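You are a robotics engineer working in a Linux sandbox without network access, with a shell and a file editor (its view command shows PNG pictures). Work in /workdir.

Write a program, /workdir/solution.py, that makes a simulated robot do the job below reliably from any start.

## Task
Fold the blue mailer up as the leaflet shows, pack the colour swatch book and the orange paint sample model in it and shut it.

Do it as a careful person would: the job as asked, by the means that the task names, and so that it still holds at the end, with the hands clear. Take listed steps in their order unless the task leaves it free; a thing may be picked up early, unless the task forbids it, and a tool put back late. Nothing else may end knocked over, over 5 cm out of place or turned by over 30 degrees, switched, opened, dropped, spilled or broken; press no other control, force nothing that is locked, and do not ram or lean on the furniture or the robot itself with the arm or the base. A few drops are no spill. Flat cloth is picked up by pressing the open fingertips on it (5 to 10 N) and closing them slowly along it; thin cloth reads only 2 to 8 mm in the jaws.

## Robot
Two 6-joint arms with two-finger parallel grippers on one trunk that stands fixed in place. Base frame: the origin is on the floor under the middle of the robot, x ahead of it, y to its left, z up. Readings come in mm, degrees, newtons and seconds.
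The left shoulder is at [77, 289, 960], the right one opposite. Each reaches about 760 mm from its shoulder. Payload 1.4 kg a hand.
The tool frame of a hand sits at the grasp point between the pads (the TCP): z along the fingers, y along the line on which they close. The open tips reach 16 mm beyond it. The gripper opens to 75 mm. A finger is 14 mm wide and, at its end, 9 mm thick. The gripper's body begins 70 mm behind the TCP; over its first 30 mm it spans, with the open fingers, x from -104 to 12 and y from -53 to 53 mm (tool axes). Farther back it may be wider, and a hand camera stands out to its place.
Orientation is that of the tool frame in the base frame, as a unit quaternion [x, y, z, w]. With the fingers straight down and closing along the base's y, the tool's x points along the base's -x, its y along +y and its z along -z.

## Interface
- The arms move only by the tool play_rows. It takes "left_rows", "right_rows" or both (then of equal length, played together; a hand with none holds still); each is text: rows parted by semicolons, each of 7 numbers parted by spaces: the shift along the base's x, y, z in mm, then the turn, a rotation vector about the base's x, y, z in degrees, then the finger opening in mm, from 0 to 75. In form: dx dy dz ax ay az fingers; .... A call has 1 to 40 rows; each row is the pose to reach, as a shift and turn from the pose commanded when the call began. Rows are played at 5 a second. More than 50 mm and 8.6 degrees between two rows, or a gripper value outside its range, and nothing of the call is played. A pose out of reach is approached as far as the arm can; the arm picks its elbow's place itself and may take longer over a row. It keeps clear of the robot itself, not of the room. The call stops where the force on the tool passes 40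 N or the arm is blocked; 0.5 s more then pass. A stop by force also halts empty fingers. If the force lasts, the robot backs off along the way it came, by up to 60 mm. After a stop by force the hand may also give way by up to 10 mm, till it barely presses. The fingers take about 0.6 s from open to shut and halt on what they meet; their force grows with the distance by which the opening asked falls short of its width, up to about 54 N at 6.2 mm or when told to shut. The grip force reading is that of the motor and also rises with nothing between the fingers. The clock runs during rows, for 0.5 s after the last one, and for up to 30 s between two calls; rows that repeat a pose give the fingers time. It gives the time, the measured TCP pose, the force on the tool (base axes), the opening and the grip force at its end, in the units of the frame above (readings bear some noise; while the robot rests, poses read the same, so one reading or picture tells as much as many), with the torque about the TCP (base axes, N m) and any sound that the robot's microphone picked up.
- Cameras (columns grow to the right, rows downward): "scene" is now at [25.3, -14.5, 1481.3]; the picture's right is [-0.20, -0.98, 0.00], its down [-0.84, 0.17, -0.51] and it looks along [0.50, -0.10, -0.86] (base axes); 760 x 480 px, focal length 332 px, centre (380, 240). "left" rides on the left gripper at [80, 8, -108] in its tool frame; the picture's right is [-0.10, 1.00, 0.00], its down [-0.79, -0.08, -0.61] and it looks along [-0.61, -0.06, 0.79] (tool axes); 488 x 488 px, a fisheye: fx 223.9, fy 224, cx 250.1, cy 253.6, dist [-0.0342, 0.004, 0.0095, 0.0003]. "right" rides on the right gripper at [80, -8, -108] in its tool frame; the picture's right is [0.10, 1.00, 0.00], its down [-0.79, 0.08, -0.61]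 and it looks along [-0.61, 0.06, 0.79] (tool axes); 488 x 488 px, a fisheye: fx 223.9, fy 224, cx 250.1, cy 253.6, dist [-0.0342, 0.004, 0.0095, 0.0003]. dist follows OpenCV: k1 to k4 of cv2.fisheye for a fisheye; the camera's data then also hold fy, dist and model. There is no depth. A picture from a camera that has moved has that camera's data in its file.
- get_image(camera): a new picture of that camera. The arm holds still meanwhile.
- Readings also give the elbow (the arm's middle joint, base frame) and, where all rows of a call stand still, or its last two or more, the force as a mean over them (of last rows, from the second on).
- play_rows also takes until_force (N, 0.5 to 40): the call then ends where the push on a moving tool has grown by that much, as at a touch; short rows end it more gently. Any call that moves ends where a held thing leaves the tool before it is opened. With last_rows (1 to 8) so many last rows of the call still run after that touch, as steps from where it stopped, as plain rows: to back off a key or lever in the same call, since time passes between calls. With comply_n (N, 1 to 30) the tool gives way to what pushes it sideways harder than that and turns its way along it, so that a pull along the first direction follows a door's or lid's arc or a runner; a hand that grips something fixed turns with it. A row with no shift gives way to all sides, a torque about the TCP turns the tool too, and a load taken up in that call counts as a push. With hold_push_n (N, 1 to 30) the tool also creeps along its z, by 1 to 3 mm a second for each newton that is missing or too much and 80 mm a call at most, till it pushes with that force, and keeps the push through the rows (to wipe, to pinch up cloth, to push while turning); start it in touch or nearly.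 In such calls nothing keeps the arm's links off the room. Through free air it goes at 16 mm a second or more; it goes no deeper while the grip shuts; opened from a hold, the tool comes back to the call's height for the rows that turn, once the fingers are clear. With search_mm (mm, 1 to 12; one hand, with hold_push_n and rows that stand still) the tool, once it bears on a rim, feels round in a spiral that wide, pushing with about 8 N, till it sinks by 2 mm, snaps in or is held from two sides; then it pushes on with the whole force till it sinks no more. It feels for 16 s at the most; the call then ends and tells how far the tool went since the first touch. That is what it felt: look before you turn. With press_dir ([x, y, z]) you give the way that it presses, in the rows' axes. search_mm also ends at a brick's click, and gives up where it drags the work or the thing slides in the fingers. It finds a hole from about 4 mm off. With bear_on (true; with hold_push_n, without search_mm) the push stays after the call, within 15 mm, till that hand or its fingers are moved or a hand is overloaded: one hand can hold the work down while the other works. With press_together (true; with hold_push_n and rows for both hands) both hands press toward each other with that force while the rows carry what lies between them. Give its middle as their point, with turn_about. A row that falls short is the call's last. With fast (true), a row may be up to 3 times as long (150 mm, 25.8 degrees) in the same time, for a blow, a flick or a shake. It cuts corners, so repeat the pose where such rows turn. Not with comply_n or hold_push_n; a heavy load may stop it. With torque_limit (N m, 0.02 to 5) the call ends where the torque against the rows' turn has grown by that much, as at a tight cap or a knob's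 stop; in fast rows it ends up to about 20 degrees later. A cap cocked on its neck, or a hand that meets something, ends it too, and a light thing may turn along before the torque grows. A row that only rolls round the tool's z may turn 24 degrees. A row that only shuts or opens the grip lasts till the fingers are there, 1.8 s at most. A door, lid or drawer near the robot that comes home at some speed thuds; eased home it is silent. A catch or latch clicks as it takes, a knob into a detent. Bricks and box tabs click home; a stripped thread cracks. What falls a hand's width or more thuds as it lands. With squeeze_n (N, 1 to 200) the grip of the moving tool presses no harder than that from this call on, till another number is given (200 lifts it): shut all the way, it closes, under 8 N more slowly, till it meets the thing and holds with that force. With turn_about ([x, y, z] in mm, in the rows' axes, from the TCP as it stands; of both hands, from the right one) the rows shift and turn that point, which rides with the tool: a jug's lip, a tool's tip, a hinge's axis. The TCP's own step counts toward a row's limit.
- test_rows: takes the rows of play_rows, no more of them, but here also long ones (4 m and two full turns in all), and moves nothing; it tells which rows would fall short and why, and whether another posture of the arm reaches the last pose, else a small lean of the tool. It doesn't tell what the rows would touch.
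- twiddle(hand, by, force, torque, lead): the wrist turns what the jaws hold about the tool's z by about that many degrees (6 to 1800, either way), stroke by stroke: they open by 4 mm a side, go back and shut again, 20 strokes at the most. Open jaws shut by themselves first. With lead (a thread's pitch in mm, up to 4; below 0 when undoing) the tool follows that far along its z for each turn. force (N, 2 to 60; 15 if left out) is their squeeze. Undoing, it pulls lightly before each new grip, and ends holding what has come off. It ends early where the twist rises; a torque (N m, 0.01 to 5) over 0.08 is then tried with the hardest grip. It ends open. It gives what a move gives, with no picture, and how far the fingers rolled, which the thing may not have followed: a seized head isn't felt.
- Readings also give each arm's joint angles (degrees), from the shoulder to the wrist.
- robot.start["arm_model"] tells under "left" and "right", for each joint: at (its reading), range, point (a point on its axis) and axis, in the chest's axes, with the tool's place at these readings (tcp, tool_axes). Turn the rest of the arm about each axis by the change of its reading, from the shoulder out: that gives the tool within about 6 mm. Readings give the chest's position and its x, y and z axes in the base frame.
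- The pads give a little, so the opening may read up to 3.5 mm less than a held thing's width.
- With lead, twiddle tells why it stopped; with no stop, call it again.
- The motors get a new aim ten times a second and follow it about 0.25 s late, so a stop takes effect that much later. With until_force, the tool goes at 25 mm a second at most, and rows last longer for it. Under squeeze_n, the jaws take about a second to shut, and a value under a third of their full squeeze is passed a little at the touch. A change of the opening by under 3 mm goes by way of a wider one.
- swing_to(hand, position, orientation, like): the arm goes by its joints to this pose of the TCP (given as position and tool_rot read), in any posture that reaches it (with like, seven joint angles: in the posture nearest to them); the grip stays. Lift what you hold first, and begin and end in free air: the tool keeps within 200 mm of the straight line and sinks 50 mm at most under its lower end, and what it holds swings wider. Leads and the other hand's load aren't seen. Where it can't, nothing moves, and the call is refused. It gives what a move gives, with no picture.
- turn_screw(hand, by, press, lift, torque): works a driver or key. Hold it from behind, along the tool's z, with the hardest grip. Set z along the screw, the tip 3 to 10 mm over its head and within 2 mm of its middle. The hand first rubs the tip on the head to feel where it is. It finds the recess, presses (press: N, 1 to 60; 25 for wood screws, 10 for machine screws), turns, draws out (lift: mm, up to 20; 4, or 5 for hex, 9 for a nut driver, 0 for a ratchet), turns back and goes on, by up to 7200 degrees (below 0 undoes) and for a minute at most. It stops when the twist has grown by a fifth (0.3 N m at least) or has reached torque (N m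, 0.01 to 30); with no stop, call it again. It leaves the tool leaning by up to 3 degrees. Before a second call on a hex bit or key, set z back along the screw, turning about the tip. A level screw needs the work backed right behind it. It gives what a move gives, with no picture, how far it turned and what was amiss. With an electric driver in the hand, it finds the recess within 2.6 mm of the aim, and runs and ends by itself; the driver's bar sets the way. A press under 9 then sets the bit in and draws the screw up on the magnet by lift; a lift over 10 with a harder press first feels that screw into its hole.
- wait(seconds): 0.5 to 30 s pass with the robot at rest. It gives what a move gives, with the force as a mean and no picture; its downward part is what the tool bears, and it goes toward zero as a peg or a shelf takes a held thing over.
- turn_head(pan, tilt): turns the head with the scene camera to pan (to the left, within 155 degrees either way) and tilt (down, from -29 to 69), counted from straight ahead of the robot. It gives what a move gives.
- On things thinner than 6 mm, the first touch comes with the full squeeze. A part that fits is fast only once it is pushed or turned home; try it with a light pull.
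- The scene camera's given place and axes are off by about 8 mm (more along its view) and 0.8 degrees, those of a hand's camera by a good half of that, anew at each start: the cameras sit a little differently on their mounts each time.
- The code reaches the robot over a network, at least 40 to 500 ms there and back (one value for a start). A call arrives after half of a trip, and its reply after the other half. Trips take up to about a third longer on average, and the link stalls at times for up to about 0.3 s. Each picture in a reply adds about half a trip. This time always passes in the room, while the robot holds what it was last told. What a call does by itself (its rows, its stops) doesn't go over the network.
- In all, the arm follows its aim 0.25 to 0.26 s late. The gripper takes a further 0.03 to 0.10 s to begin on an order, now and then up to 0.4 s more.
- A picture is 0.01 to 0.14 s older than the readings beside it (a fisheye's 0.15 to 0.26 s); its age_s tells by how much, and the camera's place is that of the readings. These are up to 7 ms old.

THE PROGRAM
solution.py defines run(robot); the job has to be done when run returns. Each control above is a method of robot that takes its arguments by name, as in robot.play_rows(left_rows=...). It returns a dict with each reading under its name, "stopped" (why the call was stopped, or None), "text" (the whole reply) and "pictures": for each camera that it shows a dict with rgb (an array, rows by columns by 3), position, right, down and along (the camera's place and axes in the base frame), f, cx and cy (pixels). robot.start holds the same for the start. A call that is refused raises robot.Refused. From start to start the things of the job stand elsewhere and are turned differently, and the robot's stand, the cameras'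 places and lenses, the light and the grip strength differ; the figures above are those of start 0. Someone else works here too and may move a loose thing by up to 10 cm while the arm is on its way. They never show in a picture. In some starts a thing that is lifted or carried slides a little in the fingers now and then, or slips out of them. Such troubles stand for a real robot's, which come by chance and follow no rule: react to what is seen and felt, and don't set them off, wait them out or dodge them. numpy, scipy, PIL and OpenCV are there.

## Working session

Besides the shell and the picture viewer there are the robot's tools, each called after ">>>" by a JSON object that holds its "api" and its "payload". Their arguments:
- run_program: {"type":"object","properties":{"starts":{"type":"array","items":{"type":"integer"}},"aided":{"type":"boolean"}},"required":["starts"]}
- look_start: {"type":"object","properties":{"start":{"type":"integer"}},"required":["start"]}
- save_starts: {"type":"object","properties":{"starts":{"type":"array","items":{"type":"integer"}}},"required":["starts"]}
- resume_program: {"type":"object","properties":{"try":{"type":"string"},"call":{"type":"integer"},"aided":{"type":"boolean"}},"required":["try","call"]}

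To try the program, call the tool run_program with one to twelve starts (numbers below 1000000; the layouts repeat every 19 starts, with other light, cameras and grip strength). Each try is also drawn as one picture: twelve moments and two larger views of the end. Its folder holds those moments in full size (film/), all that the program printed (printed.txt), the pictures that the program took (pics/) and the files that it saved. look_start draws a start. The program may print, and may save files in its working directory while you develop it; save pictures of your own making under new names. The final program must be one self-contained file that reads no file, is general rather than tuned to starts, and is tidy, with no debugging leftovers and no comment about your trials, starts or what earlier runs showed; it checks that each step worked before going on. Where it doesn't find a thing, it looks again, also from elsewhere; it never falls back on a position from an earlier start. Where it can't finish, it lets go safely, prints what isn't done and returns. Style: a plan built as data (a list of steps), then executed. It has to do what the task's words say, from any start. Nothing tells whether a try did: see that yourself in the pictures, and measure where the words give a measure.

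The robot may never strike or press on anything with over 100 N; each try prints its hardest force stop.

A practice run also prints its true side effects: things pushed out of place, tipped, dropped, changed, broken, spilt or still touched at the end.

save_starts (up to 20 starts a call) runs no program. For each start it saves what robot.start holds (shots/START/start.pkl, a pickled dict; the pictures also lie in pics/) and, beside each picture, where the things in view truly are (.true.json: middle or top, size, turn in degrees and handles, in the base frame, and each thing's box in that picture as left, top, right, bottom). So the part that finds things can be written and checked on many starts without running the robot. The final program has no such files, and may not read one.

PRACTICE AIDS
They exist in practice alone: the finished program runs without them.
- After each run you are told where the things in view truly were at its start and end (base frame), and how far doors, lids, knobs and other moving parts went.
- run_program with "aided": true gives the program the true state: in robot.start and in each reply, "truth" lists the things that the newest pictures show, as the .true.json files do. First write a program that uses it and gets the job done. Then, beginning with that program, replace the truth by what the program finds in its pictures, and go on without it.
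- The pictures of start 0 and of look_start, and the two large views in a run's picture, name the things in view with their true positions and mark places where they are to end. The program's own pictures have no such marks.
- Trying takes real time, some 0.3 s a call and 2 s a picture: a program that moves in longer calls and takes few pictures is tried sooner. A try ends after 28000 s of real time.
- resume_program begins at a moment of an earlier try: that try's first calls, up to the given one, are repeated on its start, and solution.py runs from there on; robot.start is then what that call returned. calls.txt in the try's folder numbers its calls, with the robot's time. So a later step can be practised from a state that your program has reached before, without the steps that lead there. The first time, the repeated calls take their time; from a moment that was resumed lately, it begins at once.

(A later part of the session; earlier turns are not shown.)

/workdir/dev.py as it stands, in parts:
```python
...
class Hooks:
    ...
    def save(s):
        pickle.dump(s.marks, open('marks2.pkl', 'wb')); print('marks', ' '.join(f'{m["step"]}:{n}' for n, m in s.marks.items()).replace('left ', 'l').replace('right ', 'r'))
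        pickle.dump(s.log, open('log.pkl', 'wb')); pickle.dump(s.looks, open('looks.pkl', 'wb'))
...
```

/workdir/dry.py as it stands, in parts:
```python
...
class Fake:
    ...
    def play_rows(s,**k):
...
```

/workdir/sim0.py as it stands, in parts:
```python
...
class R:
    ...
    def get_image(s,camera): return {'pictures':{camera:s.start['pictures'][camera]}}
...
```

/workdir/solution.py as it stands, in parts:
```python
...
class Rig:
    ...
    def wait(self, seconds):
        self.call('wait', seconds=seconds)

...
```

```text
truly, at the end (base frame, mm): blue mailer middle [447.0, 47.0, 741.0], turned -136.0 degrees; orange paint sample model middle [447.0, 60.0, 768.0], turned 46.0 degrees; white sample tray middle [340.0, -149.0, 745.0], turned 49.0 degrees; blue mailer front wall middle [408.0, 87.0, 771.0], turned to 82.5 degrees (shut 90.0, open 0.0); blue mailer tuck flap middle [412.0, 83.0, 771.0], turned to 88.0 degrees (shut 90.0, open 0.0); blue mailer left wall top middle [508.0, 107.0, 803.0], turned to 81.3 degrees (shut 90.0, open 0.0); blue mailer left lid wing middle [503.0, 100.0, 778.0], turned to 90.5 degrees (shut 90.0, open 0.0); blue mailer left inner wall middle [505.0, 104.0, 774.0], turned to 97.9 degrees (shut 90.0, open 0.0); blue mailer left outer wall middle [510.0, 109.0, 772.0], turned to 89.6 degrees (shut 90.0, open 0.0); blue mailer lid middle [447.0, 47.0, 800.0], turned to 91.4 degrees (shut 90.0, open 0.0); blue mailer right front ear middle [363.0, 12.0, 773.0], turned to 89.4 degrees (shut 90.0, open 0.0); blue mailer right wall top middle [385.0, -12.0, 803.0], turned to 80.7 degrees (shut 90.0, open 0.0); blue mailer right outer wall middle [383.0, -14.0, 772.0], turned to 89.6 degrees (shut 90.0, open 0.0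); blue mailer right inner wall middle [388.0, -9.0, 774.0], turned to 98.5 degrees (shut 90.0, open 0.0); blue mailer right lid wing middle [392.0, -7.0, 778.0], turned to 90.1 degrees (shut 90.0, open 0.0)
truly, parts that move: blue mailer right back ear turns from 90 (shut) to 0 (open) degrees: 0 at the start, -8.8 to 154.1 on the way, 89.4 at the end; blue mailer right lid wing turns from 90 (shut) to 0 (open) degrees: 0 at the start, -0.4 to 153.1 on the way, 90.1 at the end; blue mailer right outer wall turns from 90 (shut) to 0 (open) degrees: -0 at the start, -0 to 90.5 on the way, 89.6 at the end; blue mailer back wall turns from 90 (shut) to 0 (open) degrees: -0 at the start, -0.2 to 140.5 on the way, 91.3 at the end; blue mailer right wall top turns from 90 (shut) to 0 (open) degrees: -0 at the start, -0.1 to 98 on the way, 80.7 at the end; blue mailer lid turns from 90 (shut) to 0 (open) degrees: -0 at the start, -1.5 to 91.4 on the way, 91.4 at the end; blue mailer right inner wall turns from 90 (shut) to 0 (open) degrees: -0 at the start, -0 to 110.9 on the way, 98.5 at the end; blue mailer right front ear turns from 90 (shut) to 0 (open) degrees: -0 at the start, -26.7 to 144.2 on the way, 89.4 at the end
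The mailer is folded, packed and shut.

start 268: the program ran to its end; ended at 1232 s after 600 calls; force stops 0; side effects: none; picture: runs/056_start268/film.png
truly, at the start (base frame, mm): blue mailer middle [333.0, 200.0, 741.0], turned -67.0 degrees; colour swatch book middle [461.0, -184.0, 752.0], turned -60.0 degrees; blue mailer inside top [337.0, 202.0, 743.0], turned -67.0 degrees; orange paint sample model middle [396.0, -224.0, 753.0], turned -55.0 degrees; blue mailer front wall middle [258.0, 168.0, 741.0], turned to 0.0 degrees (shut 90.0, open 0.0); blue mailer right front ear middle [301.0, 70.0, 741.0], turned to -0.0 degrees (shut 90.0, open 0.0); blue mailer left front ear middle [217.0, 268.0, 741.0], turned to -0.0 degrees (shut 90.0, open 0.0); blue mailer right outer wall middle [379.0, 91.0, 741.0], turned to -0.0 degrees (shut 90.0, open 0.0); blue mailer left outer wall middle [286.0, 310.0, 741.0], turned to -0.0 degrees (shut 90.0, open 0.0); blue mailer back wall middle [409.0, 233.0, 741.0], turned to -0.0 degrees (shut 90.0, open 0.0); blue mailer right wall top middle [393.0, 60.0, 741.0], turned to -0.0 degrees (shut 90.0, open 0.0); blue mailer left wall top middle [273.0, 341.0, 741.0], turned to -0.0 degrees (shut 90.0, open 0.0); blue mailer right back ear middle [449.0, 133.0, 741.0], turned to 0.0 degrees (shut 90.0, open 0.0); blue mailer left back ear middle [365.0, 331.0, 741.0], turned to 0.0 degrees (shut 90.0, open 0.0); blue mailer right inner wall middle [406.0, 29.0, 741.0], turned to -0.0 degrees (shut 90.0, open 0.0); blue mailer left inner wall middle [260.0, 371.0, 741.0], turned to -0.0 degrees (shut 90.0, open 0.0)
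truly, at the end (base frame, mm): blue mailer middle [376.0, 104.0, 741.0], turned -137.0 degrees; orange paint sample model middle [380.0, 99.0, 768.0], turned -135.0 degrees; white sample tray middle [433.0, -202.0, 745.0], turned -58.0 degrees; blue mailer tuck flap middle [342.0, 139.0, 778.0], turned to 91.5 degrees (shut 90.0, open 0.0); blue mailer front wall middle [339.0, 142.0, 772.0], turned to 85.9 degrees (shut 90.0, open 0.0); blue mailer left wall top middle [438.0, 162.0, 802.0], turned to 93.4 degrees (shut 90.0, open 0.0); blue mailer left lid wing middle [432.0, 157.0, 781.0], turned to 88.9 degrees (shut 90.0, open 0.0); blue mailer left outer wall middle [440.0, 164.0, 772.0], turned to 89.6 degrees (shut 90.0, open 0.0); blue mailer left inner wall middle [435.0, 160.0, 772.0], turned to 85.9 degrees (shut 90.0, open 0.0); blue mailer lid middle [376.0, 103.0, 804.0], turned to 87.5 degrees (shut 90.0, open 0.0); blue mailer right wall top middle [314.0, 45.0, 803.0], turned to 81.2 degrees (shut 90.0, open 0.0); blue mailer right lid wing middle [320.0, 50.0, 781.0], turned to 88.9 degrees (shut 90.0, open 0.0); blue mailer right inner wall middle [317.0, 48.0, 774.0], turned to 98.1 degrees (shut 90.0, open 0.0); blue mailer right outer wall middle [312.0, 43.0, 772.0], turned to 89.6 degrees (shut 90.0, open 0.0); blue mailer back wall middle [411.0, 67.0, 772.0], turned to 91.3 degrees (shut 90.0, open 0.0)
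truly, parts that move: blue mailer front wall turns from 90 (shut) to 0 (open) degrees: 0 at the start, -0.1 to 146.3 on the way, 85.9 at the end; blue mailer right front ear turns from 90 (shut) to 0 (open) degrees: -0 at the start, -22.6 to 136.8 on the way, 89.4 at the end; blue mailer left front ear turns from 90 (shut) to 0 (open) degrees: -0 at the start, -22.6 to 142.6 on the way, 89.4 at the end; blue mailer right outer wall turns from 90 (shut) to 0 (open) degrees: -0 at the start, -0 to 90.4 on the way, 89.6 at the end; blue mailer left outer wall turns from 90 (shut) to 0 (open) degrees: -0 at the start, -0 to 90.4 on the way, 89.6 at the end; blue mailer back wall turns from 90 (shut) to 0 (open) degrees: -0 at the start, -0.1 to 139.4 on the way, 91.3 at the end; blue mailer right wall top turns from 90 (shut) to 0 (open) degrees: -0 at the start, -0.1 to 98.4 on the way, 81.2 at the end; blue mailer left wall top turns from 90 (shut) to 0 (open) degrees: -0 at the start, -0 to 98.3 on the way, 93.4 at the end
lid: the lid does not come down
The mailer is folded, packed and shut.

start 277: the program ran to its end; ended at 1084 s after 520 calls; force stops 0; side effects: none; picture: runs/056_start277/film.png
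truly, at the start (base frame, mm): blue mailer middle [512.0, 85.0, 741.0], turned 43.0 degrees; colour swatch book middle [416.0, -222.0, 752.0], turned 142.0 degrees; blue mailer inside top [509.0, 88.0, 743.0], turned 43.0 degrees; orange paint sample model middle [460.0, -160.0, 753.0], turned 147.0 degrees; blue mailer tuck flap middle [350.0, 261.0, 741.0], turned to -0.0 degrees (shut 90.0, open 0.0); blue mailer right lid wing middle [475.0, 272.0, 741.0], turned to 0.0 degrees (shut 90.0, open 0.0); blue mailer lid middle [402.0, 205.0, 741.0], turned to -0.0 degrees (shut 90.0, open 0.0); blue mailer right back ear middle [536.0, 217.0, 741.0], turned to 0.0 degrees (shut 90.0, open 0.0); white sample tray middle [437.0, -192.0, 745.0], turned 144.0 degrees; blue mailer left lid wing middle [329.0, 138.0, 741.0], turned to 0.0 degrees (shut 90.0, open 0.0); blue mailer back wall middle [456.0, 146.0, 741.0], turned to -0.0 degrees (shut 90.0, open 0.0)
truly, at the end (base frame, mm): blue mailer middle [434.0, 67.0, 741.0], turned -144.0 degrees; orange paint sample model middle [430.0, 73.0, 768.0], turned -142.0 degrees; white sample tray middle [437.0, -192.0, 745.0], turned 144.0 degrees; blue mailer front wall middle [402.0, 110.0, 772.0], turned to 85.6 degrees (shut 90.0, open 0.0); blue mailer tuck flap middle [405.0, 106.0, 771.0], turned to 88.1 degrees (shut 90.0, open 0.0); blue mailer left wall top middle [503.0, 117.0, 803.0], turned to 86.7 degrees (shut 90.0, open 0.0); blue mailer lid middle [434.0, 66.0, 800.0], turned to 91.4 degrees (shut 90.0, open 0.0); blue mailer left lid wing middle [496.0, 111.0, 778.0], turned to 90.5 degrees (shut 90.0, open 0.0); blue mailer left inner wall middle [499.0, 114.0, 773.0], turned to 92.6 degrees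 (shut 90.0, open 0.0); blue mailer left outer wall middle [505.0, 119.0, 772.0], turned to 89.5 degrees (shut 90.0, open 0.0); blue mailer right wall top middle [364.0, 17.0, 803.0], turned to 86.3 degrees (shut 90.0, open 0.0); blue mailer right lid wing middle [372.0, 20.0, 778.0], turned to 89.3 degrees (shut 90.0, open 0.0); blue mailer right inner wall middle [368.0, 19.0, 773.0], turned to 93.0 degrees (shut 90.0, open 0.0); blue mailer right outer wall middle [362.0, 15.0, 772.0], turned to 89.5 degrees (shut 90.0, open 0.0); blue mailer back wall middle [463.0, 25.0, 772.0], turned to 91.3 degrees (shut 90.0, open 0.0)
truly, parts that move: blue mailer tuck flap turns from 90 (shut) to 0 (open) degrees: -0 at the start, -1.3 to 120.7 on the way, 88.1 at the end; blue mailer right lid wing turns from 90 (shut) to 0 (open) degrees: 0 at the start, -0.4 to 151.3 on the way, 89.3 at the end; blue mailer lid turns from 90 (shut) to 0 (open) degrees: -0 at the start, -0.1 to 91.4 on the way, 91.4 at the end; blue mailer right back ear turns from 90 (shut) to 0 (open) degrees: 0 at the start, -7.6 to 150.6 on the way, 89.4 at the end; blue mailer left lid wing turns from 90 (shut) to 0 (open) degrees: 0 at the start, -0.6 to 154.7 on the way, 90.5 at the end; blue mailer back wall turns from 90 (shut) to 0 (open) degrees: -0 at the start, -0.9 to 139.9 on the way, 91.3 at the end; blue mailer left back ear turns from 90 (shut) to 0 (open) degrees: 0 at the start, -1.1 to 142.5 on the way, 89.4 at the end; blue mailer left inner wall turns from 90 (shut) to 0 (open) degrees: -0 at the start, -0 to 94.1 on the way, 92.6 at the end
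The mailer is folded, packed and shut.

start 291: the program ran to its end; ended at 840 s after 478 calls; force stops 0; side effects: none; picture: runs/056_start291/film.png
truly, at the start (base frame, mm): blue mailer middle [481.0, 114.0, 741.0], turned -77.0 degrees; colour swatch book middle [475.0, -227.0, 752.0], turned -91.0 degrees; blue mailer inside top [485.0, 115.0, 743.0], turned -77.0 degrees; orange paint sample model middle [399.0, -228.0, 753.0], turned -86.0 degrees; blue mailer left inner wall middle [438.0, 295.0, 741.0], turned to -0.0 degrees (shut 90.0, open 0.0); blue mailer left wall top middle [446.0, 263.0, 741.0], turned to -0.0 degrees (shut 90.0, open 0.0); blue mailer left front ear middle [378.0, 200.0, 741.0], turned to -0.0 degrees (shut 90.0, open 0.0); blue mailer left outer wall middle [454.0, 230.0, 741.0], turned to -0.0 degrees (shut 90.0, open 0.0); white sample tray middle [439.0, -228.0, 745.0], turned -89.0 degrees; blue mailer left back ear middle [535.0, 237.0, 741.0], turned to 0.0 degrees (shut 90.0, open 0.0)
truly, at the end (base frame, mm): blue mailer inside top [470.0, 40.0, 743.0], turned -58.0 degrees; white sample tray middle [438.0, -228.0, 745.0], turned -89.0 degrees; blue mailer left wall top middle [421.0, 111.0, 803.0], turned to 87.7 degrees (shut 90.0, open 0.0); blue mailer left outer wall middle [420.0, 113.0, 772.0], turned to 89.5 degrees (shut 90.0, open 0.0); blue mailer left inner wall middle [423.0, 107.0, 773.0], turned to 91.6 degrees (shut 90.0, open 0.0); blue mailer left front ear middle [395.0, 94.0, 772.0], turned to 89.4 degrees (shut 90.0, open 0.0); blue mailer left lid wing middle [427.0, 105.0, 778.0], turned to 89.0 degrees (shut 90.0, open 0.0); blue mailer lid middle [466.0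, 38.0, 800.0], turned to 91.4 degrees (shut 90.0, open 0.0); blue mailer back wall middle [509.0, 65.0, 772.0], turned to 91.3 degrees (shut 90.0, open 0.0); blue mailer tuck flap middle [424.0, 12.0, 771.0], turned to 88.1 degrees (shut 90.0, open 0.0); blue mailer front wall middle [421.0, 10.0, 772.0], turned to 86.2 degrees (shut 90.0, open 0.0)
truly, parts that move: blue mailer left inner wall turns from 90 (shut) to 0 (open) degrees: -0 at the start, -0 to 98.2 on the way, 91.6 at the end; blue mailer left wall top turns from 90 (shut) to 0 (open) degrees: -0 at the start, -0 to 97.9 on the way, 87.7 at the end; blue mailer left front ear turns from 90 (shut) to 0 (open) degrees: -0 at the start, -20.5 to 145.5 on the way, 89.4 at the end; blue mailer left outer wall turns from 90 (shut) to 0 (open) degrees: -0 at the start, -0 to 90.4 on the way, 89.5 at the end; blue mailer left back ear turns from 90 (shut) to 0 (open) degrees: 0 at the start, -1.1 to 148.1 on the way, 89.4 at the end; blue mailer front wall turns from 90 (shut) to 0 (open) degrees: 0 at the start, 0 to 145.6 on the way, 86.2 at the end; blue mailer left lid wing turns from 90 (shut) to 0 (open) degrees: 0 at the start, -1.5 to 150.6 on the way, 89 at the end; blue mailer back wall turns from 90 (shut) to 0 (open) degrees: -0 at the start, -0 to 139.8 on the way, 91.3 at the end
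The mailer is folded, packed and shut.

start 294: the program ran to its end; ended at 896 s after 497 calls; force stops 0; side effects: none; picture: runs/056_start294/film.png
truly, at the start (base frame, mm): blue mailer middle [462.0, 254.0, 741.0], turned -53.0 degrees; colour swatch book middle [508.0, -80.0, 752.0], turned 168.0 degrees; blue mailer inside top [465.0, 257.0, 743.0], turned -53.0 degrees; orange paint sample model middle [521.0, -5.0, 753.0], turned 173.0 degrees; blue mailer left front ear middle [333.0, 292.0, 741.0], turned to -0.0 degrees (shut 90.0, open 0.0); blue mailer front wall middle [397.0, 205.0, 741.0], turned to 0.0 degrees (shut 90.0, open 0.0); blue mailer left outer wall middle [390.0, 349.0, 741.0], turned to -0.0 degrees (shut 90.0, open 0.0); blue mailer left wall top middle [370.0, 376.0, 741.0], turned to -0.0 degrees (shut 90.0, open 0.0); blue mailer left inner wall middle [350.0, 403.0, 741.0], turned to -0.0 degrees (shut 90.0, open 0.0); blue mailer left back ear middle [461.0, 389.0, 741.0], turned to 0.0 degrees (shut 90.0, open 0.0); blue mailer right front ear middle [462.0, 120.0, 741.0], turned to -0.0 degrees (shut 90.0, open 0.0); blue mailer back wall middle [527.0, 304.0, 741.0], turned to -0.0 degrees (shut 90.0, open 0.0); blue mailer right outer wall middle [534.0, 159.0, 741.0], turned to -0.0 degrees (shut 90.0, open 0.0); blue mailer right wall top middle [554.0, 132.0, 741.0], turned to -0.0 degrees (shut 90.0, open 0.0); blue mailer right back ear middle [591.0, 217.0, 741.0], turned to 0.0 degrees (shut 90.0, open 0.0); blue mailer left lid wing middle [532.0, 431.0, 741.0], turned to 0.0 degrees (shut 90.0, open 0.0)
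truly, at the end (base frame, mm): blue mailer middle [398.0, 79.0, 741.0], turned -143.0 degrees; orange paint sample model middle [398.0, 86.0, 768.0], turned -139.0 degrees; blue mailer front wall middle [365.0, 121.0, 772.0], turned to 86.7 degrees (shut 90.0, open 0.0); blue mailer tuck flap middle [368.0, 118.0, 771.0], turned to 88.1 degrees (shut 90.0, open 0.0); blue mailer left wall top middle [465.0, 131.0, 803.0], turned to 84.3 degrees (shut 90.0, open 0.0); blue mailer left lid wing middle [460.0, 125.0, 778.0], turned to 89.0 degrees (shut 90.0, open 0.0); blue mailer lid middle [398.0, 79.0, 800.0], turned to 91.4 degrees (shut 90.0, open 0.0); blue mailer left inner wall middle [462.0, 129.0, 774.0], turned to 95.0 degrees (shut 90.0, open 0.0); blue mailer left outer wall middle [468.0, 133.0, 772.0], turned to 89.6 degrees (shut 90.0, open 0.0); blue mailer right wall top middle [330.0, 27.0, 803.0], turned to 82.2 degrees (shut 90.0, open 0.0); blue mailer right lid wing middle [337.0, 31.0, 778.0], turned to 89.0 degrees (shut 90.0, open 0.0); blue mailer right inner wall middle [333.0, 30.0, 774.0], turned to 97.1 degrees (shut 90.0, open 0.0); blue mailer right outer wall middle [327.0, 25.0, 772.0], turned to 89.6 degrees (shut 90.0, open 0.0); blue mailer back wall middle [429.0, 39.0, 772.0], turned to 91.3 degrees (shut 90.0, open 0.0)
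truly, parts that move: blue mailer left front ear turns from 90 (shut) to 0 (open) degrees: -0 at the start, -27.7 to 146.7 on the way, 89.4 at the end; blue mailer front wall turns from 90 (shut) to 0 (open) degrees: 0 at the start, 0 to 148.1 on the way, 86.7 at the end; blue mailer left outer wall turns from 90 (shut) to 0 (open) degrees: -0 at the start, -0 to 90.5 on the way, 89.6 at the end; blue mailer left wall top turns from 90 (shut) to 0 (open) degrees: -0 at the start, -0.1 to 98.6 on the way, 84.3 at the end; blue mailer left inner wall turns from 90 (shut) to 0 (open) degrees: -0 at the start, -0 to 96.9 on the way, 95 at the end; blue mailer left back ear turns from 90 (shut) to 0 (open) degrees: 0 at the start, -1.1 to 148 on the way, 89.4 at the end; blue mailer right front ear turns from 90 (shut) to 0 (open) degrees: -0 at the start, -27.7 to 139.9 on the way, 89.4 at the end; blue mailer back wall turns from 90 (shut) to 0 (open) degrees: -0 at the start, -0.1 to 139.6 on the way, 91.3 at the end
The mailer is folded, packed and shut.

start 40007: the program ran to its end; ended at 1193 s after 540 calls; force stops 1, the hardest at 45 N; side effects: none; picture: runs/056_start40007/film.png
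truly, at the start (base frame, mm): blue mailer middle [490.0, 245.0, 741.0], turned -73.0 degrees; colour swatch book middle [487.0, -173.0, 752.0], turned 144.0 degrees; blue mailer inside top [494.0, 246.0, 743.0], turned -73.0 degrees; orange paint sample model middle [529.0, -110.0, 753.0], turned 149.0 degrees; blue mailer front wall middle [412.0, 221.0, 741.0], turned to 0.0 degrees (shut 90.0, open 0.0); blue mailer left front ear middle [382.0, 324.0, 741.0], turned to -0.0 degrees (shut 90.0, open 0.0); blue mailer right front ear middle [444.0, 118.0, 741.0], turned to -0.0 degrees (shut 90.0, open 0.0); blue mailer left outer wall middle [455.0, 358.0, 741.0], turned to -0.0 degrees (shut 90.0, open 0.0); blue mailer left wall top middle [445.0, 391.0, 741.0], turned to -0.0 degrees (shut 90.0, open 0.0); blue mailer left inner wall middle [436.0, 422.0, 741.0], turned to -0.0 degrees (shut 90.0, open 0.0); blue mailer right outer wall middle [524.0, 131.0, 741.0], turned to -0.0 degrees (shut 90.0, open 0.0); blue mailer back wall middle [569.0, 268.0, 741.0], turned to -0.0 degrees (shut 90.0, open 0.0); blue mailer right wall top middle [534.0, 98.0, 741.0], turned to -0.0 degrees (shut 90.0, open 0.0); blue mailer left back ear middle [536.0, 371.0, 741.0], turned to 0.0 degrees (shut 90.0, open 0.0); blue mailer right inner wall middle [544.0, 67.0, 741.0], turned to -0.0 degrees (shut 90.0, open 0.0); blue mailer right back ear middle [598.0, 165.0, 741.0], turned to 0.0 degrees (shut 90.0, open 0.0)
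truly, at the end (base frame, mm): blue mailer inside top [482.0, 92.0, 743.0], turned -52.0 degrees; blue mailer left wall top middle [426.0, 157.0, 803.0], turned to 81.1 degrees (shut 90.0, open 0.0); blue mailer left outer wall middle [424.0, 160.0, 772.0], turned to 89.6 degrees (shut 90.0, open 0.0); blue mailer left inner wall middle [429.0, 154.0, 774.0], turned to 98.1 degrees (shut 90.0, open 0.0); blue mailer left lid wing middle [432.0, 152.0, 778.0], turned to 89.0 degrees (shut 90.0, open 0.0); blue mailer left front ear middle [401.0, 138.0, 773.0], turned to 89.4 degrees (shut 90.0, open 0.0); white sample tray middle [510.0, -140.0, 745.0], turned 146.0 degrees; blue mailer lid middle [479.0, 90.0, 800.0], turned to 91.4 degrees (shut 90.0, open 0.0); blue mailer back wall middle [519.0, 121.0, 772.0], turned to 91.3 degrees (shut 90.0, open 0.0); blue mailer tuck flap middle [440.0, 60.0, 771.0], turned to 88.0 degrees (shut 90.0, open 0.0); blue mailer front wall middle [435.0, 57.0, 772.0], turned to 84.0 degrees (shut 90.0, open 0.0)
truly, parts that move: blue mailer front wall turns from 90 (shut) to 0 (open) degrees: 0 at the start, 0 to 146.9 on the way, 84 at the end; blue mailer left front ear turns from 90 (shut) to 0 (open) degrees: -0 at the start, -24.1 to 140.4 on the way, 89.4 at the end; blue mailer right front ear turns from 90 (shut) to 0 (open) degrees: -0 at the start, -24.1 to 142.8 on the way, 89.4 at the end; blue mailer left outer wall turns from 90 (shut) to 0 (open) degrees: -0 at the start, -0 to 90.4 on the way, 89.6 at the end; blue mailer left wall top turns from 90 (shut) to 0 (open) degrees: -0 at the start, -0.1 to 98.3 on the way, 81.1 at the end; blue mailer left inner wall turns from 90 (shut) to 0 (open) degrees: -0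 at the start, -0 to 113 on the way, 98.1 at the end; blue mailer right outer wall turns from 90 (shut) to 0 (open) degrees: -0 at the start, -0 to 90.5 on the way, 89.5 at the end; blue mailer back wall turns from 90 (shut) to 0 (open) degrees: -0 at the start, -0.1 to 139.6 on the way, 91.3 at the end
front wall: stopped in row 2 (left hand): the force on the tool passed its limit at 45 N (the readings are from after the stop); the commanded pose is now the measured one
The mailer is folded, packed and shut.

start 731204: the program ran to its end; ended at 935 s after 519 calls; force stops 0; side effects: none; picture: runs/056_start731204/film.png
truly, at the start (base frame, mm): blue mailer middle [421.0, 258.0, 741.0], turned -178.0 degrees; colour swatch book middle [315.0, -107.0, 752.0], turned 8.0 degrees; blue mailer inside top [421.0, 254.0, 743.0], turned -178.0 degrees; orange paint sample model middle [328.0, -182.0, 753.0], turned 13.0 degrees; white sample tray middle [321.0, -143.0, 745.0], turned 10.0 degrees; blue mailer right lid wing middle [327.0, 93.0, 741.0], turned to 0.0 degrees (shut 90.0, open 0.0); blue mailer tuck flap middle [428.0, 19.0, 741.0], turned to -0.0 degrees (shut 90.0, open 0.0); blue mailer right back ear middle [316.0, 174.0, 741.0], turned to 0.0 degrees (shut 90.0, open 0.0); blue mailer right wall top middle [268.0, 254.0, 741.0], turned to -0.0 degrees (shut 90.0, open 0.0); blue mailer right outer wall middle [302.0, 255.0, 741.0], turned to -0.0 degrees (shut 90.0, open 0.0); blue mailer lid middle [426.0, 96.0, 741.0], turned to -0.0 degrees (shut 90.0, open 0.0); blue mailer right inner wall middle [235.0, 252.0, 741.0], turned to -0.0 degrees (shut 90.0, open 0.0); blue mailer back wall middle [423.0, 176.0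, 741.0], turned to -0.0 degrees (shut 90.0, open 0.0); blue mailer right front ear middle [311.0, 336.0, 741.0], turned to -0.0 degrees (shut 90.0, open 0.0); blue mailer front wall middle [418.0, 340.0, 741.0], turned to 0.0 degrees (shut 90.0, open 0.0); blue mailer left lid wing middle [525.0, 99.0, 741.0], turned to 0.0 degrees (shut 90.0, open 0.0)
truly, at the end (base frame, mm): blue mailer middle [453.0, 64.0, 741.0], turned -143.0 degrees; orange paint sample model middle [449.0, 66.0, 768.0], turned 35.0 degrees; white sample tray middle [320.0, -150.0, 745.0], turned 9.0 degrees; blue mailer front wall middle [421.0, 107.0, 772.0], turned to 86.2 degrees (shut 90.0, open 0.0); blue mailer tuck flap middle [424.0, 103.0, 771.0], turned to 88.1 degrees (shut 90.0, open 0.0); blue mailer left wall top middle [522.0, 114.0, 803.0], turned to 84.7 degrees (shut 90.0, open 0.0); blue mailer lid middle [453.0, 64.0, 800.0], turned to 91.4 degrees (shut 90.0, open 0.0); blue mailer left lid wing middle [516.0, 109.0, 778.0], turned to 89.0 degrees (shut 90.0, open 0.0); blue mailer left inner wall middle [518.0, 112.0, 773.0], turned to 94.6 degrees (shut 90.0, open 0.0); blue mailer left outer wall middle [524.0, 116.0, 772.0], turned to 89.6 degrees (shut 90.0, open 0.0); blue mailer right wall top middle [385.0, 13.0, 803.0], turned to 88.8 degrees (shut 90.0, open 0.0); blue mailer right lid wing middle [392.0, 17.0, 778.0], turned to 89.0 degrees (shut 90.0, open 0.0); blue mailer right inner wall middle [388.0, 15.0, 773.0], turned to 90.5 degrees (shut 90.0, open 0.0); blue mailer right outer wall middle [382.0, 11.0, 772.0], turned to 89.5 degrees (shut 90.0, open 0.0)
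truly, parts that move: blue mailer right lid wing turns from 90 (shut) to 0 (open) degrees: 0 at the start, -0.1 to 148.9 on the way, 89 at the end; blue mailer tuck flap turns from 90 (shut) to 0 (open) degrees: -0 at the start, -1.4 to 121.1 on the way, 88.1 at the end; blue mailer right back ear turns from 90 (shut) to 0 (open) degrees: 0 at the start, -8.2 to 152.9 on the way, 89.4 at the end; blue mailer right wall top turns from 90 (shut) to 0 (open) degrees: -0 at the start, -0.1 to 97.7 on the way, 88.8 at the end; blue mailer right outer wall turns from 90 (shut) to 0 (open) degrees: -0 at the start, -0 to 90.4 on the way, 89.5 at the end; blue mailer lid turns from 90 (shut) to 0 (open) degrees: -0 at the start, -0.1 to 91.4 on the way, 91.4 at the end; blue mailer right inner wall turns from 90 (shut) to 0 (open) degrees: -0 at the start, -0.1 to 99.6 on the way, 90.5 at the end; blue mailer back wall turns from 90 (shut) to 0 (open) degrees: -0 at the start, -0.1 to 140.2 on the way, 91.3 at the end
The mailer is folded, packed and shut.
```

```bash
cd /workdir && export OMP_NUM_THREADS=1 && tail -32 runs/056_start268/calls.txt | tr '\n' ';'; echo; ls runs/056_start268/pics | grep png | tail -12 | tr '\n' ' '; echo; tail -22 runs/055_start257/calls.txt | tr '\n' ';'; echo; grep -i "stop" runs/056_start265/calls.txt runs/056_start40007/calls.txt | head; cat driver.py | head -60; wc dev.py
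timeout 100 python3 - <<'E'
import glob
from PIL import Image, ImageDraw
W,H=400,253
im=Image.new('RGB',(W*4,H*3))
for i,s in enumerate([262, 263, 264, 265, 266, 267, 268, 277, 291, 294, 40007, 731204]):
    f=sorted(glob.glob(f'runs/056_start{s}/film/*.png'))[-1]
    a=Image.open(f).convert('RGB'); w,h=a.size
    a=a.crop((int(w*.15),int(h*.12),int(w*.85),int(h*.82))).resize((W,H))
    ImageDraw.Draw(a).text((4,4),str(s),fill=(255,0,0))
    im.paste(a,(W*(i%4),H*(i//4)))
im.save('v/ends056.png')
E
```

```text
569 1153.7 s play_rows;570 1154.0 s get_image;571 1155.6 s play_rows;572 1156.8 s play_rows;573 1157.7 s play_rows;574 1158.7 s play_rows;575 1159.8 s play_rows;576 1162.6 s wait;577 1163.9 s play_rows;578 1169.1 s play_rows;579 1169.3 s get_image;580 1171.4 s play_rows;581 1172.5 s play_rows;582 1172.8 s get_image;583 1174.9 s play_rows;584 1176.4 s play_rows;585 1177.6 s play_rows;586 1179.1 s play_rows;587 1179.3 s get_image;588 1182.0 s play_rows;589 1183.0 s play_rows;590 1185.7 s play_rows;591 1186.9 s play_rows;592 1188.0 s play_rows;593 1189.0 s play_rows;594 1190.3 s play_rows;595 1211.2 s wait;596 1214.2 s play_rows;597 1214.4 s get_image;598 1220.5 s play_rows;599 1231.2 s wait;600 1231.5 s get_image;
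579_right.png 584_right.png 589_scene.png 590_scene.png 592_left.png 599_right.png 605_right.png 614_right.png 617_right.png 622_right.png 633_right.png 636_scene.png 
456 790.5 s get_image;457 793.1 s play_rows;458 794.1 s play_rows;459 795.6 s play_rows;460 797.1 s play_rows;461 797.2 s get_image;462 800.0 s play_rows;463 801.0 s play_rows;464 802.3 s play_rows;465 804.9 s play_rows;466 805.6 s play_rows;467 806.6 s play_rows;468 807.4 s play_rows;469 808.5 s play_rows;470 829.0 s wait;471 831.8 s play_rows;472 831.9 s get_image;473 833.2 s swing_to;474 838.1 s play_rows;475 848.7 s wait;476 848.7 s get_image;477 849.7 s swing_to;
import sys; sys.path.insert(0,'/workdir')
from dev import *
def run(robot): main(robot,os.environ.get('LAST'))
  137  1085 10474 dev.py
```

View /workdir/v/ends056.png

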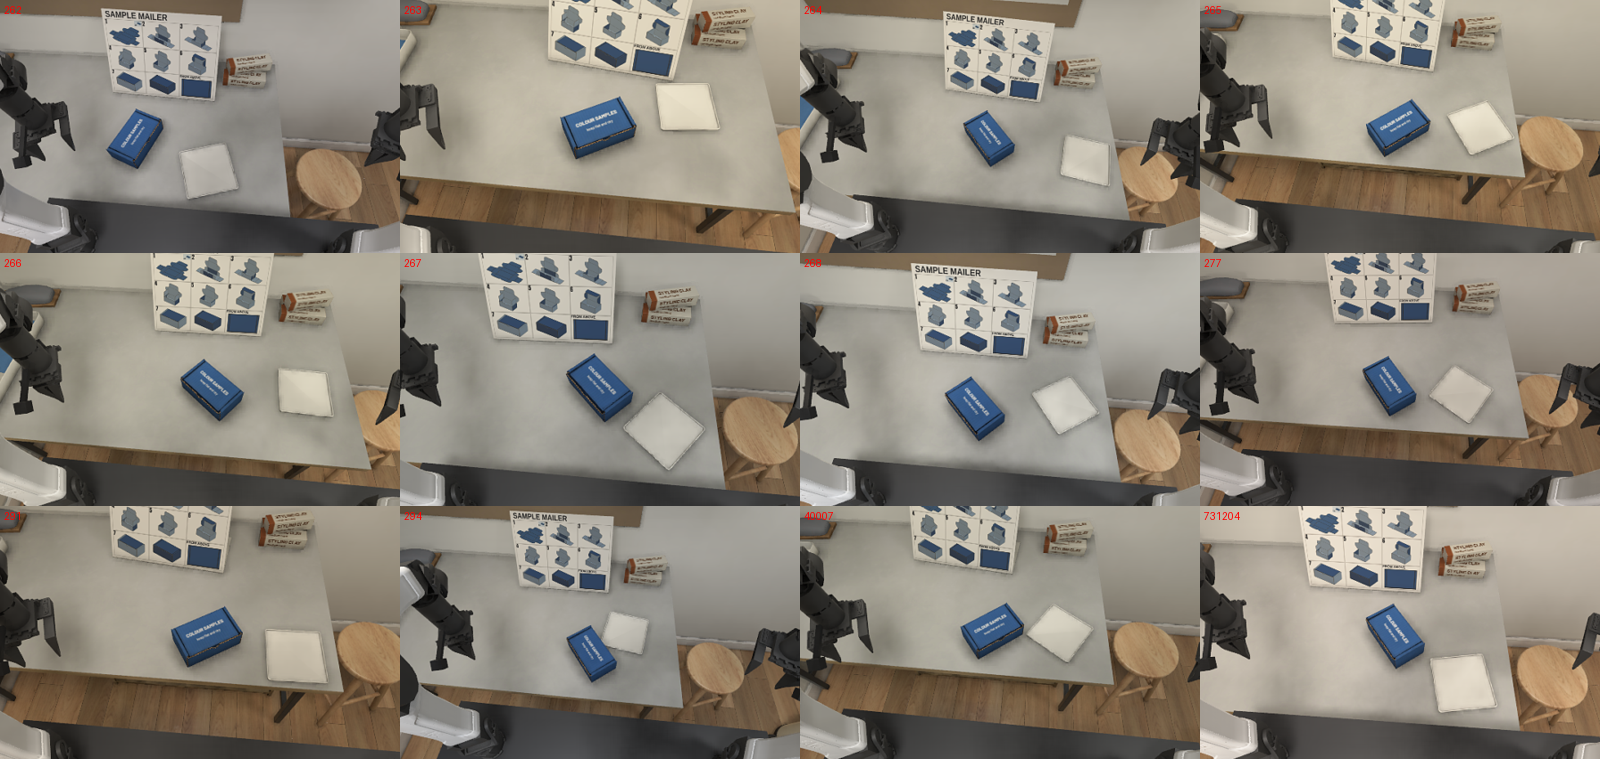

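```bash
cd /workdir && cat > probe.py <<'E'
import numpy as np
def lid(r):
    t=r.get('truth') or []
    for x in (t.values() if isinstance(t,dict) else t):
        s=str(x)
        if 'mailer lid' in s or 'tuck flap' in s: print('   ',s[:260])
def run(robot):
    r=robot.start
    print({k:r[k] for k in r if k.endswith(('position','force','opening','tool_rot'))})
    r=robot.get_image(camera='scene'); lid(r)
    r=robot.get_image(camera='right'); lid(r)
    for dz in (-15,-15):
        r=robot.play_rows(right_rows=f'0 0 {dz} 0 0 0 75;0 0 {dz} 0 0 0 75'); print(dz,r['right_position'],r['right_force'],r['stopped'])
        r=robot.get_image(camera='right'); lid(r)
    r=robot.play_rows(right_rows=';'.join(f'0 0 {z} 0 0 0 75' for z in range(15,151,15))); print('up',r['right_position'])
    r=robot.get_image(camera='right'); lid(r)
    robot.wait(seconds=30)
    r=robot.get_image(camera='right'); lid(r)
E
cp probe.py solution.py
```

```text
(no output)
```

>>> {"api": "resume_program", "payload": {"try": "056_start268", "call": 595, "aided": true}}

```text
start 268: the program ran to its end; ended at 1242 s after 10 calls; force stops 0; side effects: none; picture: runs/057_start268/film.png
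truly, at the start (base frame, mm): blue mailer middle [333.0, 200.0, 741.0], turned -67.0 degrees; colour swatch book middle [461.0, -184.0, 752.0], turned -60.0 degrees; blue mailer inside top [337.0, 202.0, 743.0], turned -67.0 degrees; orange paint sample model middle [396.0, -224.0, 753.0], turned -55.0 degrees; blue mailer front wall middle [258.0, 168.0, 741.0], turned to 0.0 degrees (shut 90.0, open 0.0); blue mailer right front ear middle [301.0, 70.0, 741.0], turned to -0.0 degrees (shut 90.0, open 0.0); blue mailer left front ear middle [217.0, 268.0, 741.0], turned to -0.0 degrees (shut 90.0, open 0.0); blue mailer right outer wall middle [379.0, 91.0, 741.0], turned to -0.0 degrees (shut 90.0, open 0.0); blue mailer left outer wall middle [286.0, 310.0, 741.0], turned to -0.0 degrees (shut 90.0, open 0.0); blue mailer back wall middle [409.0, 233.0, 741.0], turned to -0.0 degrees (shut 90.0, open 0.0); blue mailer right wall top middle [393.0, 60.0, 741.0], turned to -0.0 degrees (shut 90.0, open 0.0); blue mailer left wall top middle [273.0, 341.0, 741.0], turned to -0.0 degrees (shut 90.0, open 0.0); blue mailer right back ear middle [449.0, 133.0, 741.0], turned to 0.0 degrees (shut 90.0, open 0.0); blue mailer left back ear middle [365.0, 331.0, 741.0], turned to 0.0 degrees (shut 90.0, open 0.0); blue mailer right inner wall middle [406.0, 29.0, 741.0], turned to -0.0 degrees (shut 90.0, open 0.0); blue mailer left inner wall middle [260.0, 371.0, 741.0], turned to -0.0 degrees (shut 90.0, open 0.0)
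truly, at the end (base frame, mm): blue mailer middle [485.0, 40.0, 741.0], turned -102.0 degrees; colour swatch book middle [475.0, 52.0, 751.0], turned 83.0 degrees; orange paint sample model middle [445.0, 51.0, 764.0], turned -98.0 degrees; blue mailer tuck flap middle [431.0, 52.0, 869.0], turned to 20.9 degrees (shut 90.0, open 0.0); blue mailer front wall middle [434.0, 52.0, 772.0], turned to 87.1 degrees (shut 90.0, open 0.0); blue mailer lid middle [495.0, 38.0, 832.0], turned to 52.2 degrees (shut 90.0, open 0.0); blue mailer left lid wing middle [499.0, 116.0, 815.0], turned to 91.6 degrees (shut 90.0, open 0.0); blue mailer left front ear middle [474.0, 130.0, 772.0], turned to 89.4 degrees (shut 90.0, open 0.0); blue mailer left wall top middle [504.0, 124.0, 803.0], turned to 86.4 degrees (shut 90.0, open 0.0); blue mailer right lid wing middle [466.0, -35.0, 815.0], turned to 88.9 degrees (shut 90.0, open 0.0); blue mailer right front ear middle [437.0, -36.0, 772.0], turned to 89.4 degrees (shut 90.0, open 0.0); blue mailer left inner wall middle [503.0, 120.0, 773.0], turned to 92.9 degrees (shut 90.0, open 0.0); blue mailer left outer wall middle [504.0, 127.0, 772.0], turned to 89.5 degrees (shut 90.0, open 0.0); blue mailer right wall top middle [467.0, -43.0, 803.0], turned to 84.2 degrees (shut 90.0, open 0.0); blue mailer right inner wall middle [468.0, -39.0, 774.0], turned to 95.0 degrees (shut 90.0, open 0.0); blue mailer right outer wall middle [466.0, -46.0, 772.0], turned to 89.6 degrees (shut 90.0, open 0.0)
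truly, parts that move: blue mailer front wall turns from 90 (shut) to 0 (open) degrees: 0 at the start, -0.1 to 143.2 on the way, 87.1 at the end; blue mailer right front ear turns from 90 (shut) to 0 (open) degrees: -0 at the start, -14.1 to 139.6 on the way, 89.4 at the end; blue mailer left front ear turns from 90 (shut) to 0 (open) degrees: -0 at the start, -14.1 to 141.3 on the way, 89.4 at the end; blue mailer right outer wall turns from 90 (shut) to 0 (open) degrees: -0 at the start, -0 to 90.5 on the way, 89.6 at the end; blue mailer left outer wall turns from 90 (shut) to 0 (open) degrees: -0 at the start, -0 to 90.4 on the way, 89.5 at the end; blue mailer back wall turns from 90 (shut) to 0 (open) degrees: -0 at the start, -0.1 to 139.5 on the way, 83.3 at the end; blue mailer right wall top turns from 90 (shut) to 0 (open) degrees: -0 at the start, -0.1 to 98.2 on the way, 84.2 at the end; blue mailer left wall top turns from 90 (shut) to 0 (open) degrees: -0 at the start, -0 to 95.4 on the way, 86.4 at the end
centre': [372.0, 87.0, 786.0], 'handles': [[362.0, 94.0, 772.0]], 'moves': 'turns', 'axis': [-0.53, -0.85, 0.0], 'pivot': [387.0, 78.0, 807.0], 'now': 37.7, 'shut_open': [90.0, 0.0]}
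    {'name': 'blue mailer lid', 'centre': [428.0, 52.0, 817.0], 'moves': 'turns', 'axis': [-0.53, -0.85, 0.0], 'pivot': [470.0, 26.0, 827.0], 'now': 85.2, 'shut_open': [90.0, 0.0]}
    {'name': 'blue mailer tuck flap', 'centre': [372.0, 87.0, 786.0], 'handles': [[362.0, 94.0, 772.0]], 'moves': 'turns', 'axis': [-0.53, -0.85, 0.0], 'pivot': [387.0, 78.0, 807.0], 'now': 37.7, 'shut_open': [90.0, 0.0]}
    {'name': 'blue mailer lid', 'centre': [428.0, 52.0, 817.0], 'moves': 'turns', 'axis': [-0.53, -0.85, 0.0], 'pivot': [470.0, 26.0, 827.0], 'now': 85.2, 'shut_open': [90.0, 0.0]}
-15 [307.2, 122.5, 777.1] [0.3, 0.3, 1.8] None
    {'name': 'blue mailer tuck flap', 'centre': [366.0, 73.0, 766.0], 'handles': [[358.0, 76.0, 749.0]], 'moves': 'turns', 'axis': [-0.29, -0.96, 0.0], 'pivot': [378.0, 70.0, 790.0], 'now': 22.4, 'shut_open': [90.0, 0.0]}
    {'name': 'blue mailer lid', 'centre': [413.0, 59.0, 823.0], 'moves': 'turns', 'axis': [-0.29, -0.96, 0.0], 'pivot': [449.0, 48.0, 857.0], 'now': 84.0, 'shut_open': [90.0, 0.0]}
-15 [307.3, 123.9, 770.9] [-0.6, -0.2, 3.1] None
    {'name': 'blue mailer tuck flap', 'centre': [368.0, 73.0, 765.0], 'handles': [[359.0, 76.0, 748.0]], 'moves': 'turns', 'axis': [-0.29, -0.96, 0.0], 'pivot': [381.0, 69.0, 788.0], 'now': 16.1, 'shut_open': [90.0, 0.0]}
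    {'name': 'blue mailer lid', 'centre': [416.0, 58.0, 822.0], 'moves': 'turns', 'axis': [-0.29, -0.96, 0.0], 'pivot': [450.0, 48.0, 856.0], 'now': 86.3, 'shut_open': [90.0, 0.0]}
up [305.5, 118.5, 902.0]
    {'name': 'blue mailer tuck flap', 'centre': [431.0, 52.0, 869.0], 'handles': [[413.0, 56.0, 875.0]], 'moves': 'turns', 'axis': [-0.21, -0.98, 0.0], 'pivot': [457.0, 47.0, 862.0], 'now': 20.9, 'shut_open': [90.0, 0.0]}
    {'name': 'blue mailer lid', 'centre': [495.0, 38.0, 832.0], 'moves': 'turns', 'axis': [-0.21, -0.98, 0.0], 'pivot': [535.0, 30.0, 802.0], 'now': 52.2, 'shut_open': [90.0, 0.0]}
    {'name': 'blue mailer tuck flap', 'centre': [431.0, 52.0, 869.0], 'handles': [[413.0, 56.0, 875.0]], 'moves': 'turns', 'axis': [-0.21, -0.98, 0.0], 'pivot': [457.0, 47.0, 862.0], 'now': 20.9, 'shut_open': [90.0, 0.0]}
    {'name': 'blue mailer lid', 'centre': [495.0, 38.0, 832.0], 'moves': 'turns', 'axis': [-0.21, -0.98, 0.0], 'pivot': [535.0, 30.0, 802.0], 'now': 52.2, 'shut_open': [90.0, 0.0]}
```

```bash
cd /workdir && cp final.py solution.py
```

```text
(no output)
```

```bash
cd /workdir && export OMP_NUM_THREADS=1 && cmp solution.py runs/056_start268/solution.py && cmp solution.py runs/055_start250/solution.py && echo "solution.py is the tested file"; grep swing_to runs/056_start265/calls.txt | tr '\n' ';'; echo; ls runs/056_start265/film | tr '\n' ' '; echo; for s in 262 263 264 265 266 267 268 277 291 294 40007 731204; do echo "$s: $(cut -c1-70 runs/056_start$s/printed.txt | tr '\n' '|')"; done
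timeout 100 python3 - <<'E'
import glob
from PIL import Image, ImageDraw
W,H=160,150
im=Image.new('RGB',(W*10,H*6))
for i,s in enumerate([262, 263, 264, 265, 266, 267, 268, 277, 291, 294, 40007, 731204]):
    fs=sorted(glob.glob(f'runs/056_start{s}/film/*.png'))[6:11]
    for j,f in enumerate(fs):
        a=Image.open(f).convert('RGB'); w,h=a.size
        a=a.crop((int(w*.33),int(h*.25),int(w*.76),int(h*.85))).resize((W,H))
        ImageDraw.Draw(a).text((4,4),str(s)+' '+f.split('_')[-1][:-4],fill=(255,0,0))
        im.paste(a,(W*(5*(i%2)+j),H*(i//2)))
im.save('v/pack056.png')
E
```

```text
solution.py is the tested file
55 99.2 s swing_to;64 112.0 s swing_to;333 555.3 s swing_to;341 569.2 s swing_to;
00_0s.png 01_47s.png 02_118s.png 03_189s.png 04_278s.png 05_388s.png 06_552s.png 07_593s.png 08_627s.png 09_701s.png 10_869s.png 11_922s.png 
262: The mailer is folded, packed and shut.|
263: The mailer is folded, packed and shut.|
264: The mailer is folded, packed and shut.|
265: The mailer is folded, packed and shut.|
266: The mailer is folded, packed and shut.|
267: The mailer is folded, packed and shut.|
268: lid: the lid does not come down|The mailer is folded, packed and shut.|
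277: The mailer is folded, packed and shut.|
291: The mailer is folded, packed and shut.|
294: The mailer is folded, packed and shut.|
40007: front wall: stopped in row 2 (left hand): the force on the tool passed|The mailer is folded, packed and shut.|
731204: The mailer is folded, packed and shut.|
```

View /workdir/v/pack056.png

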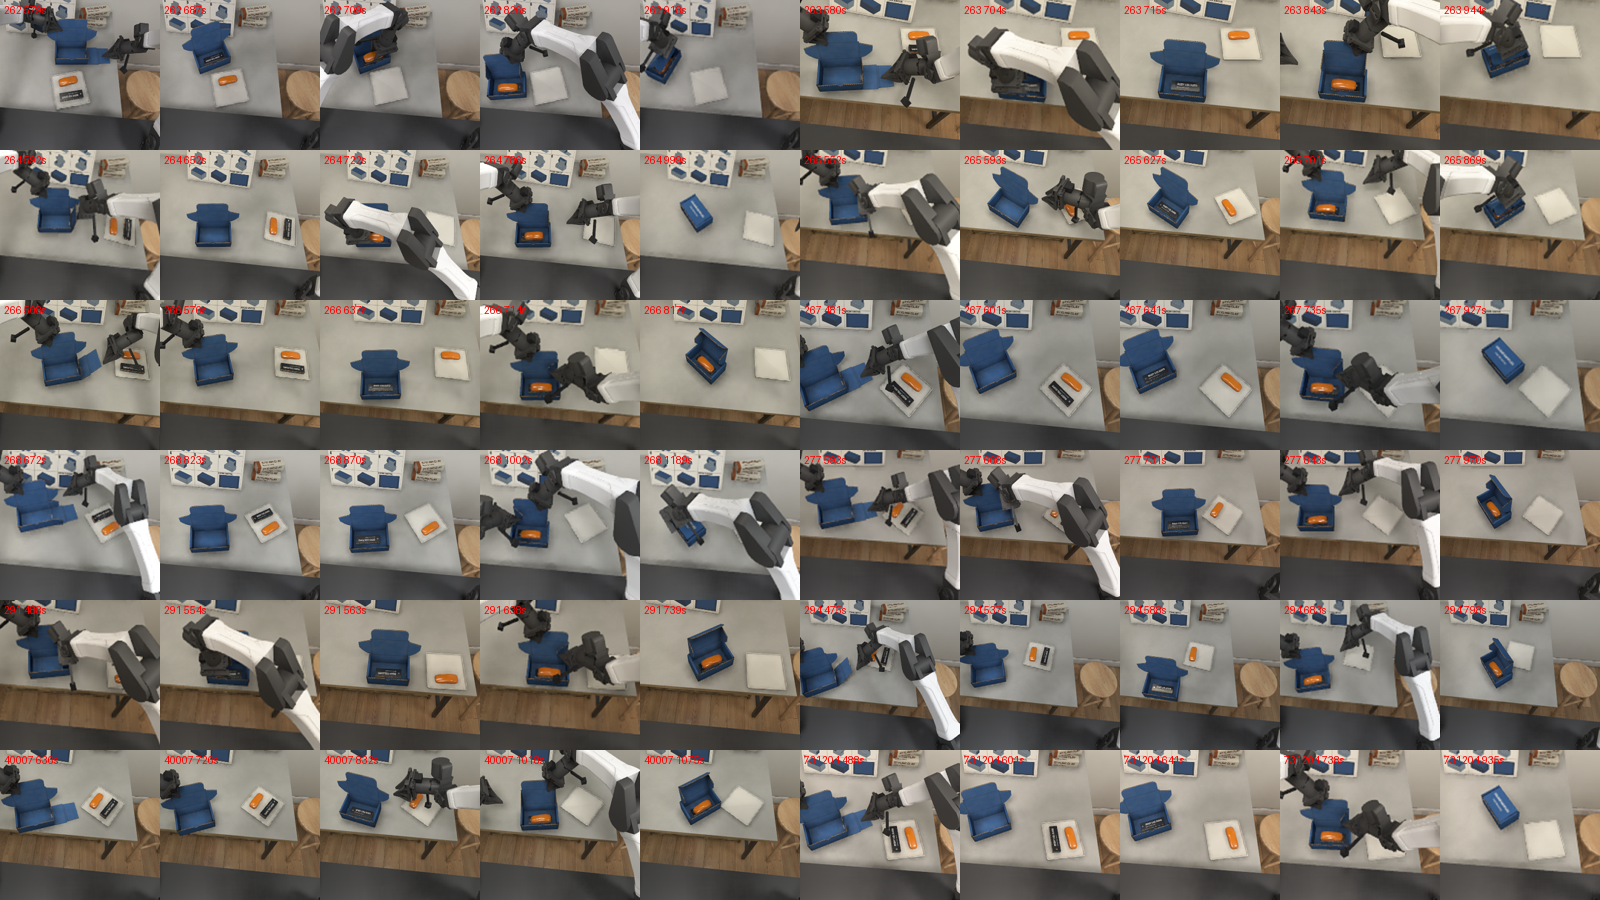

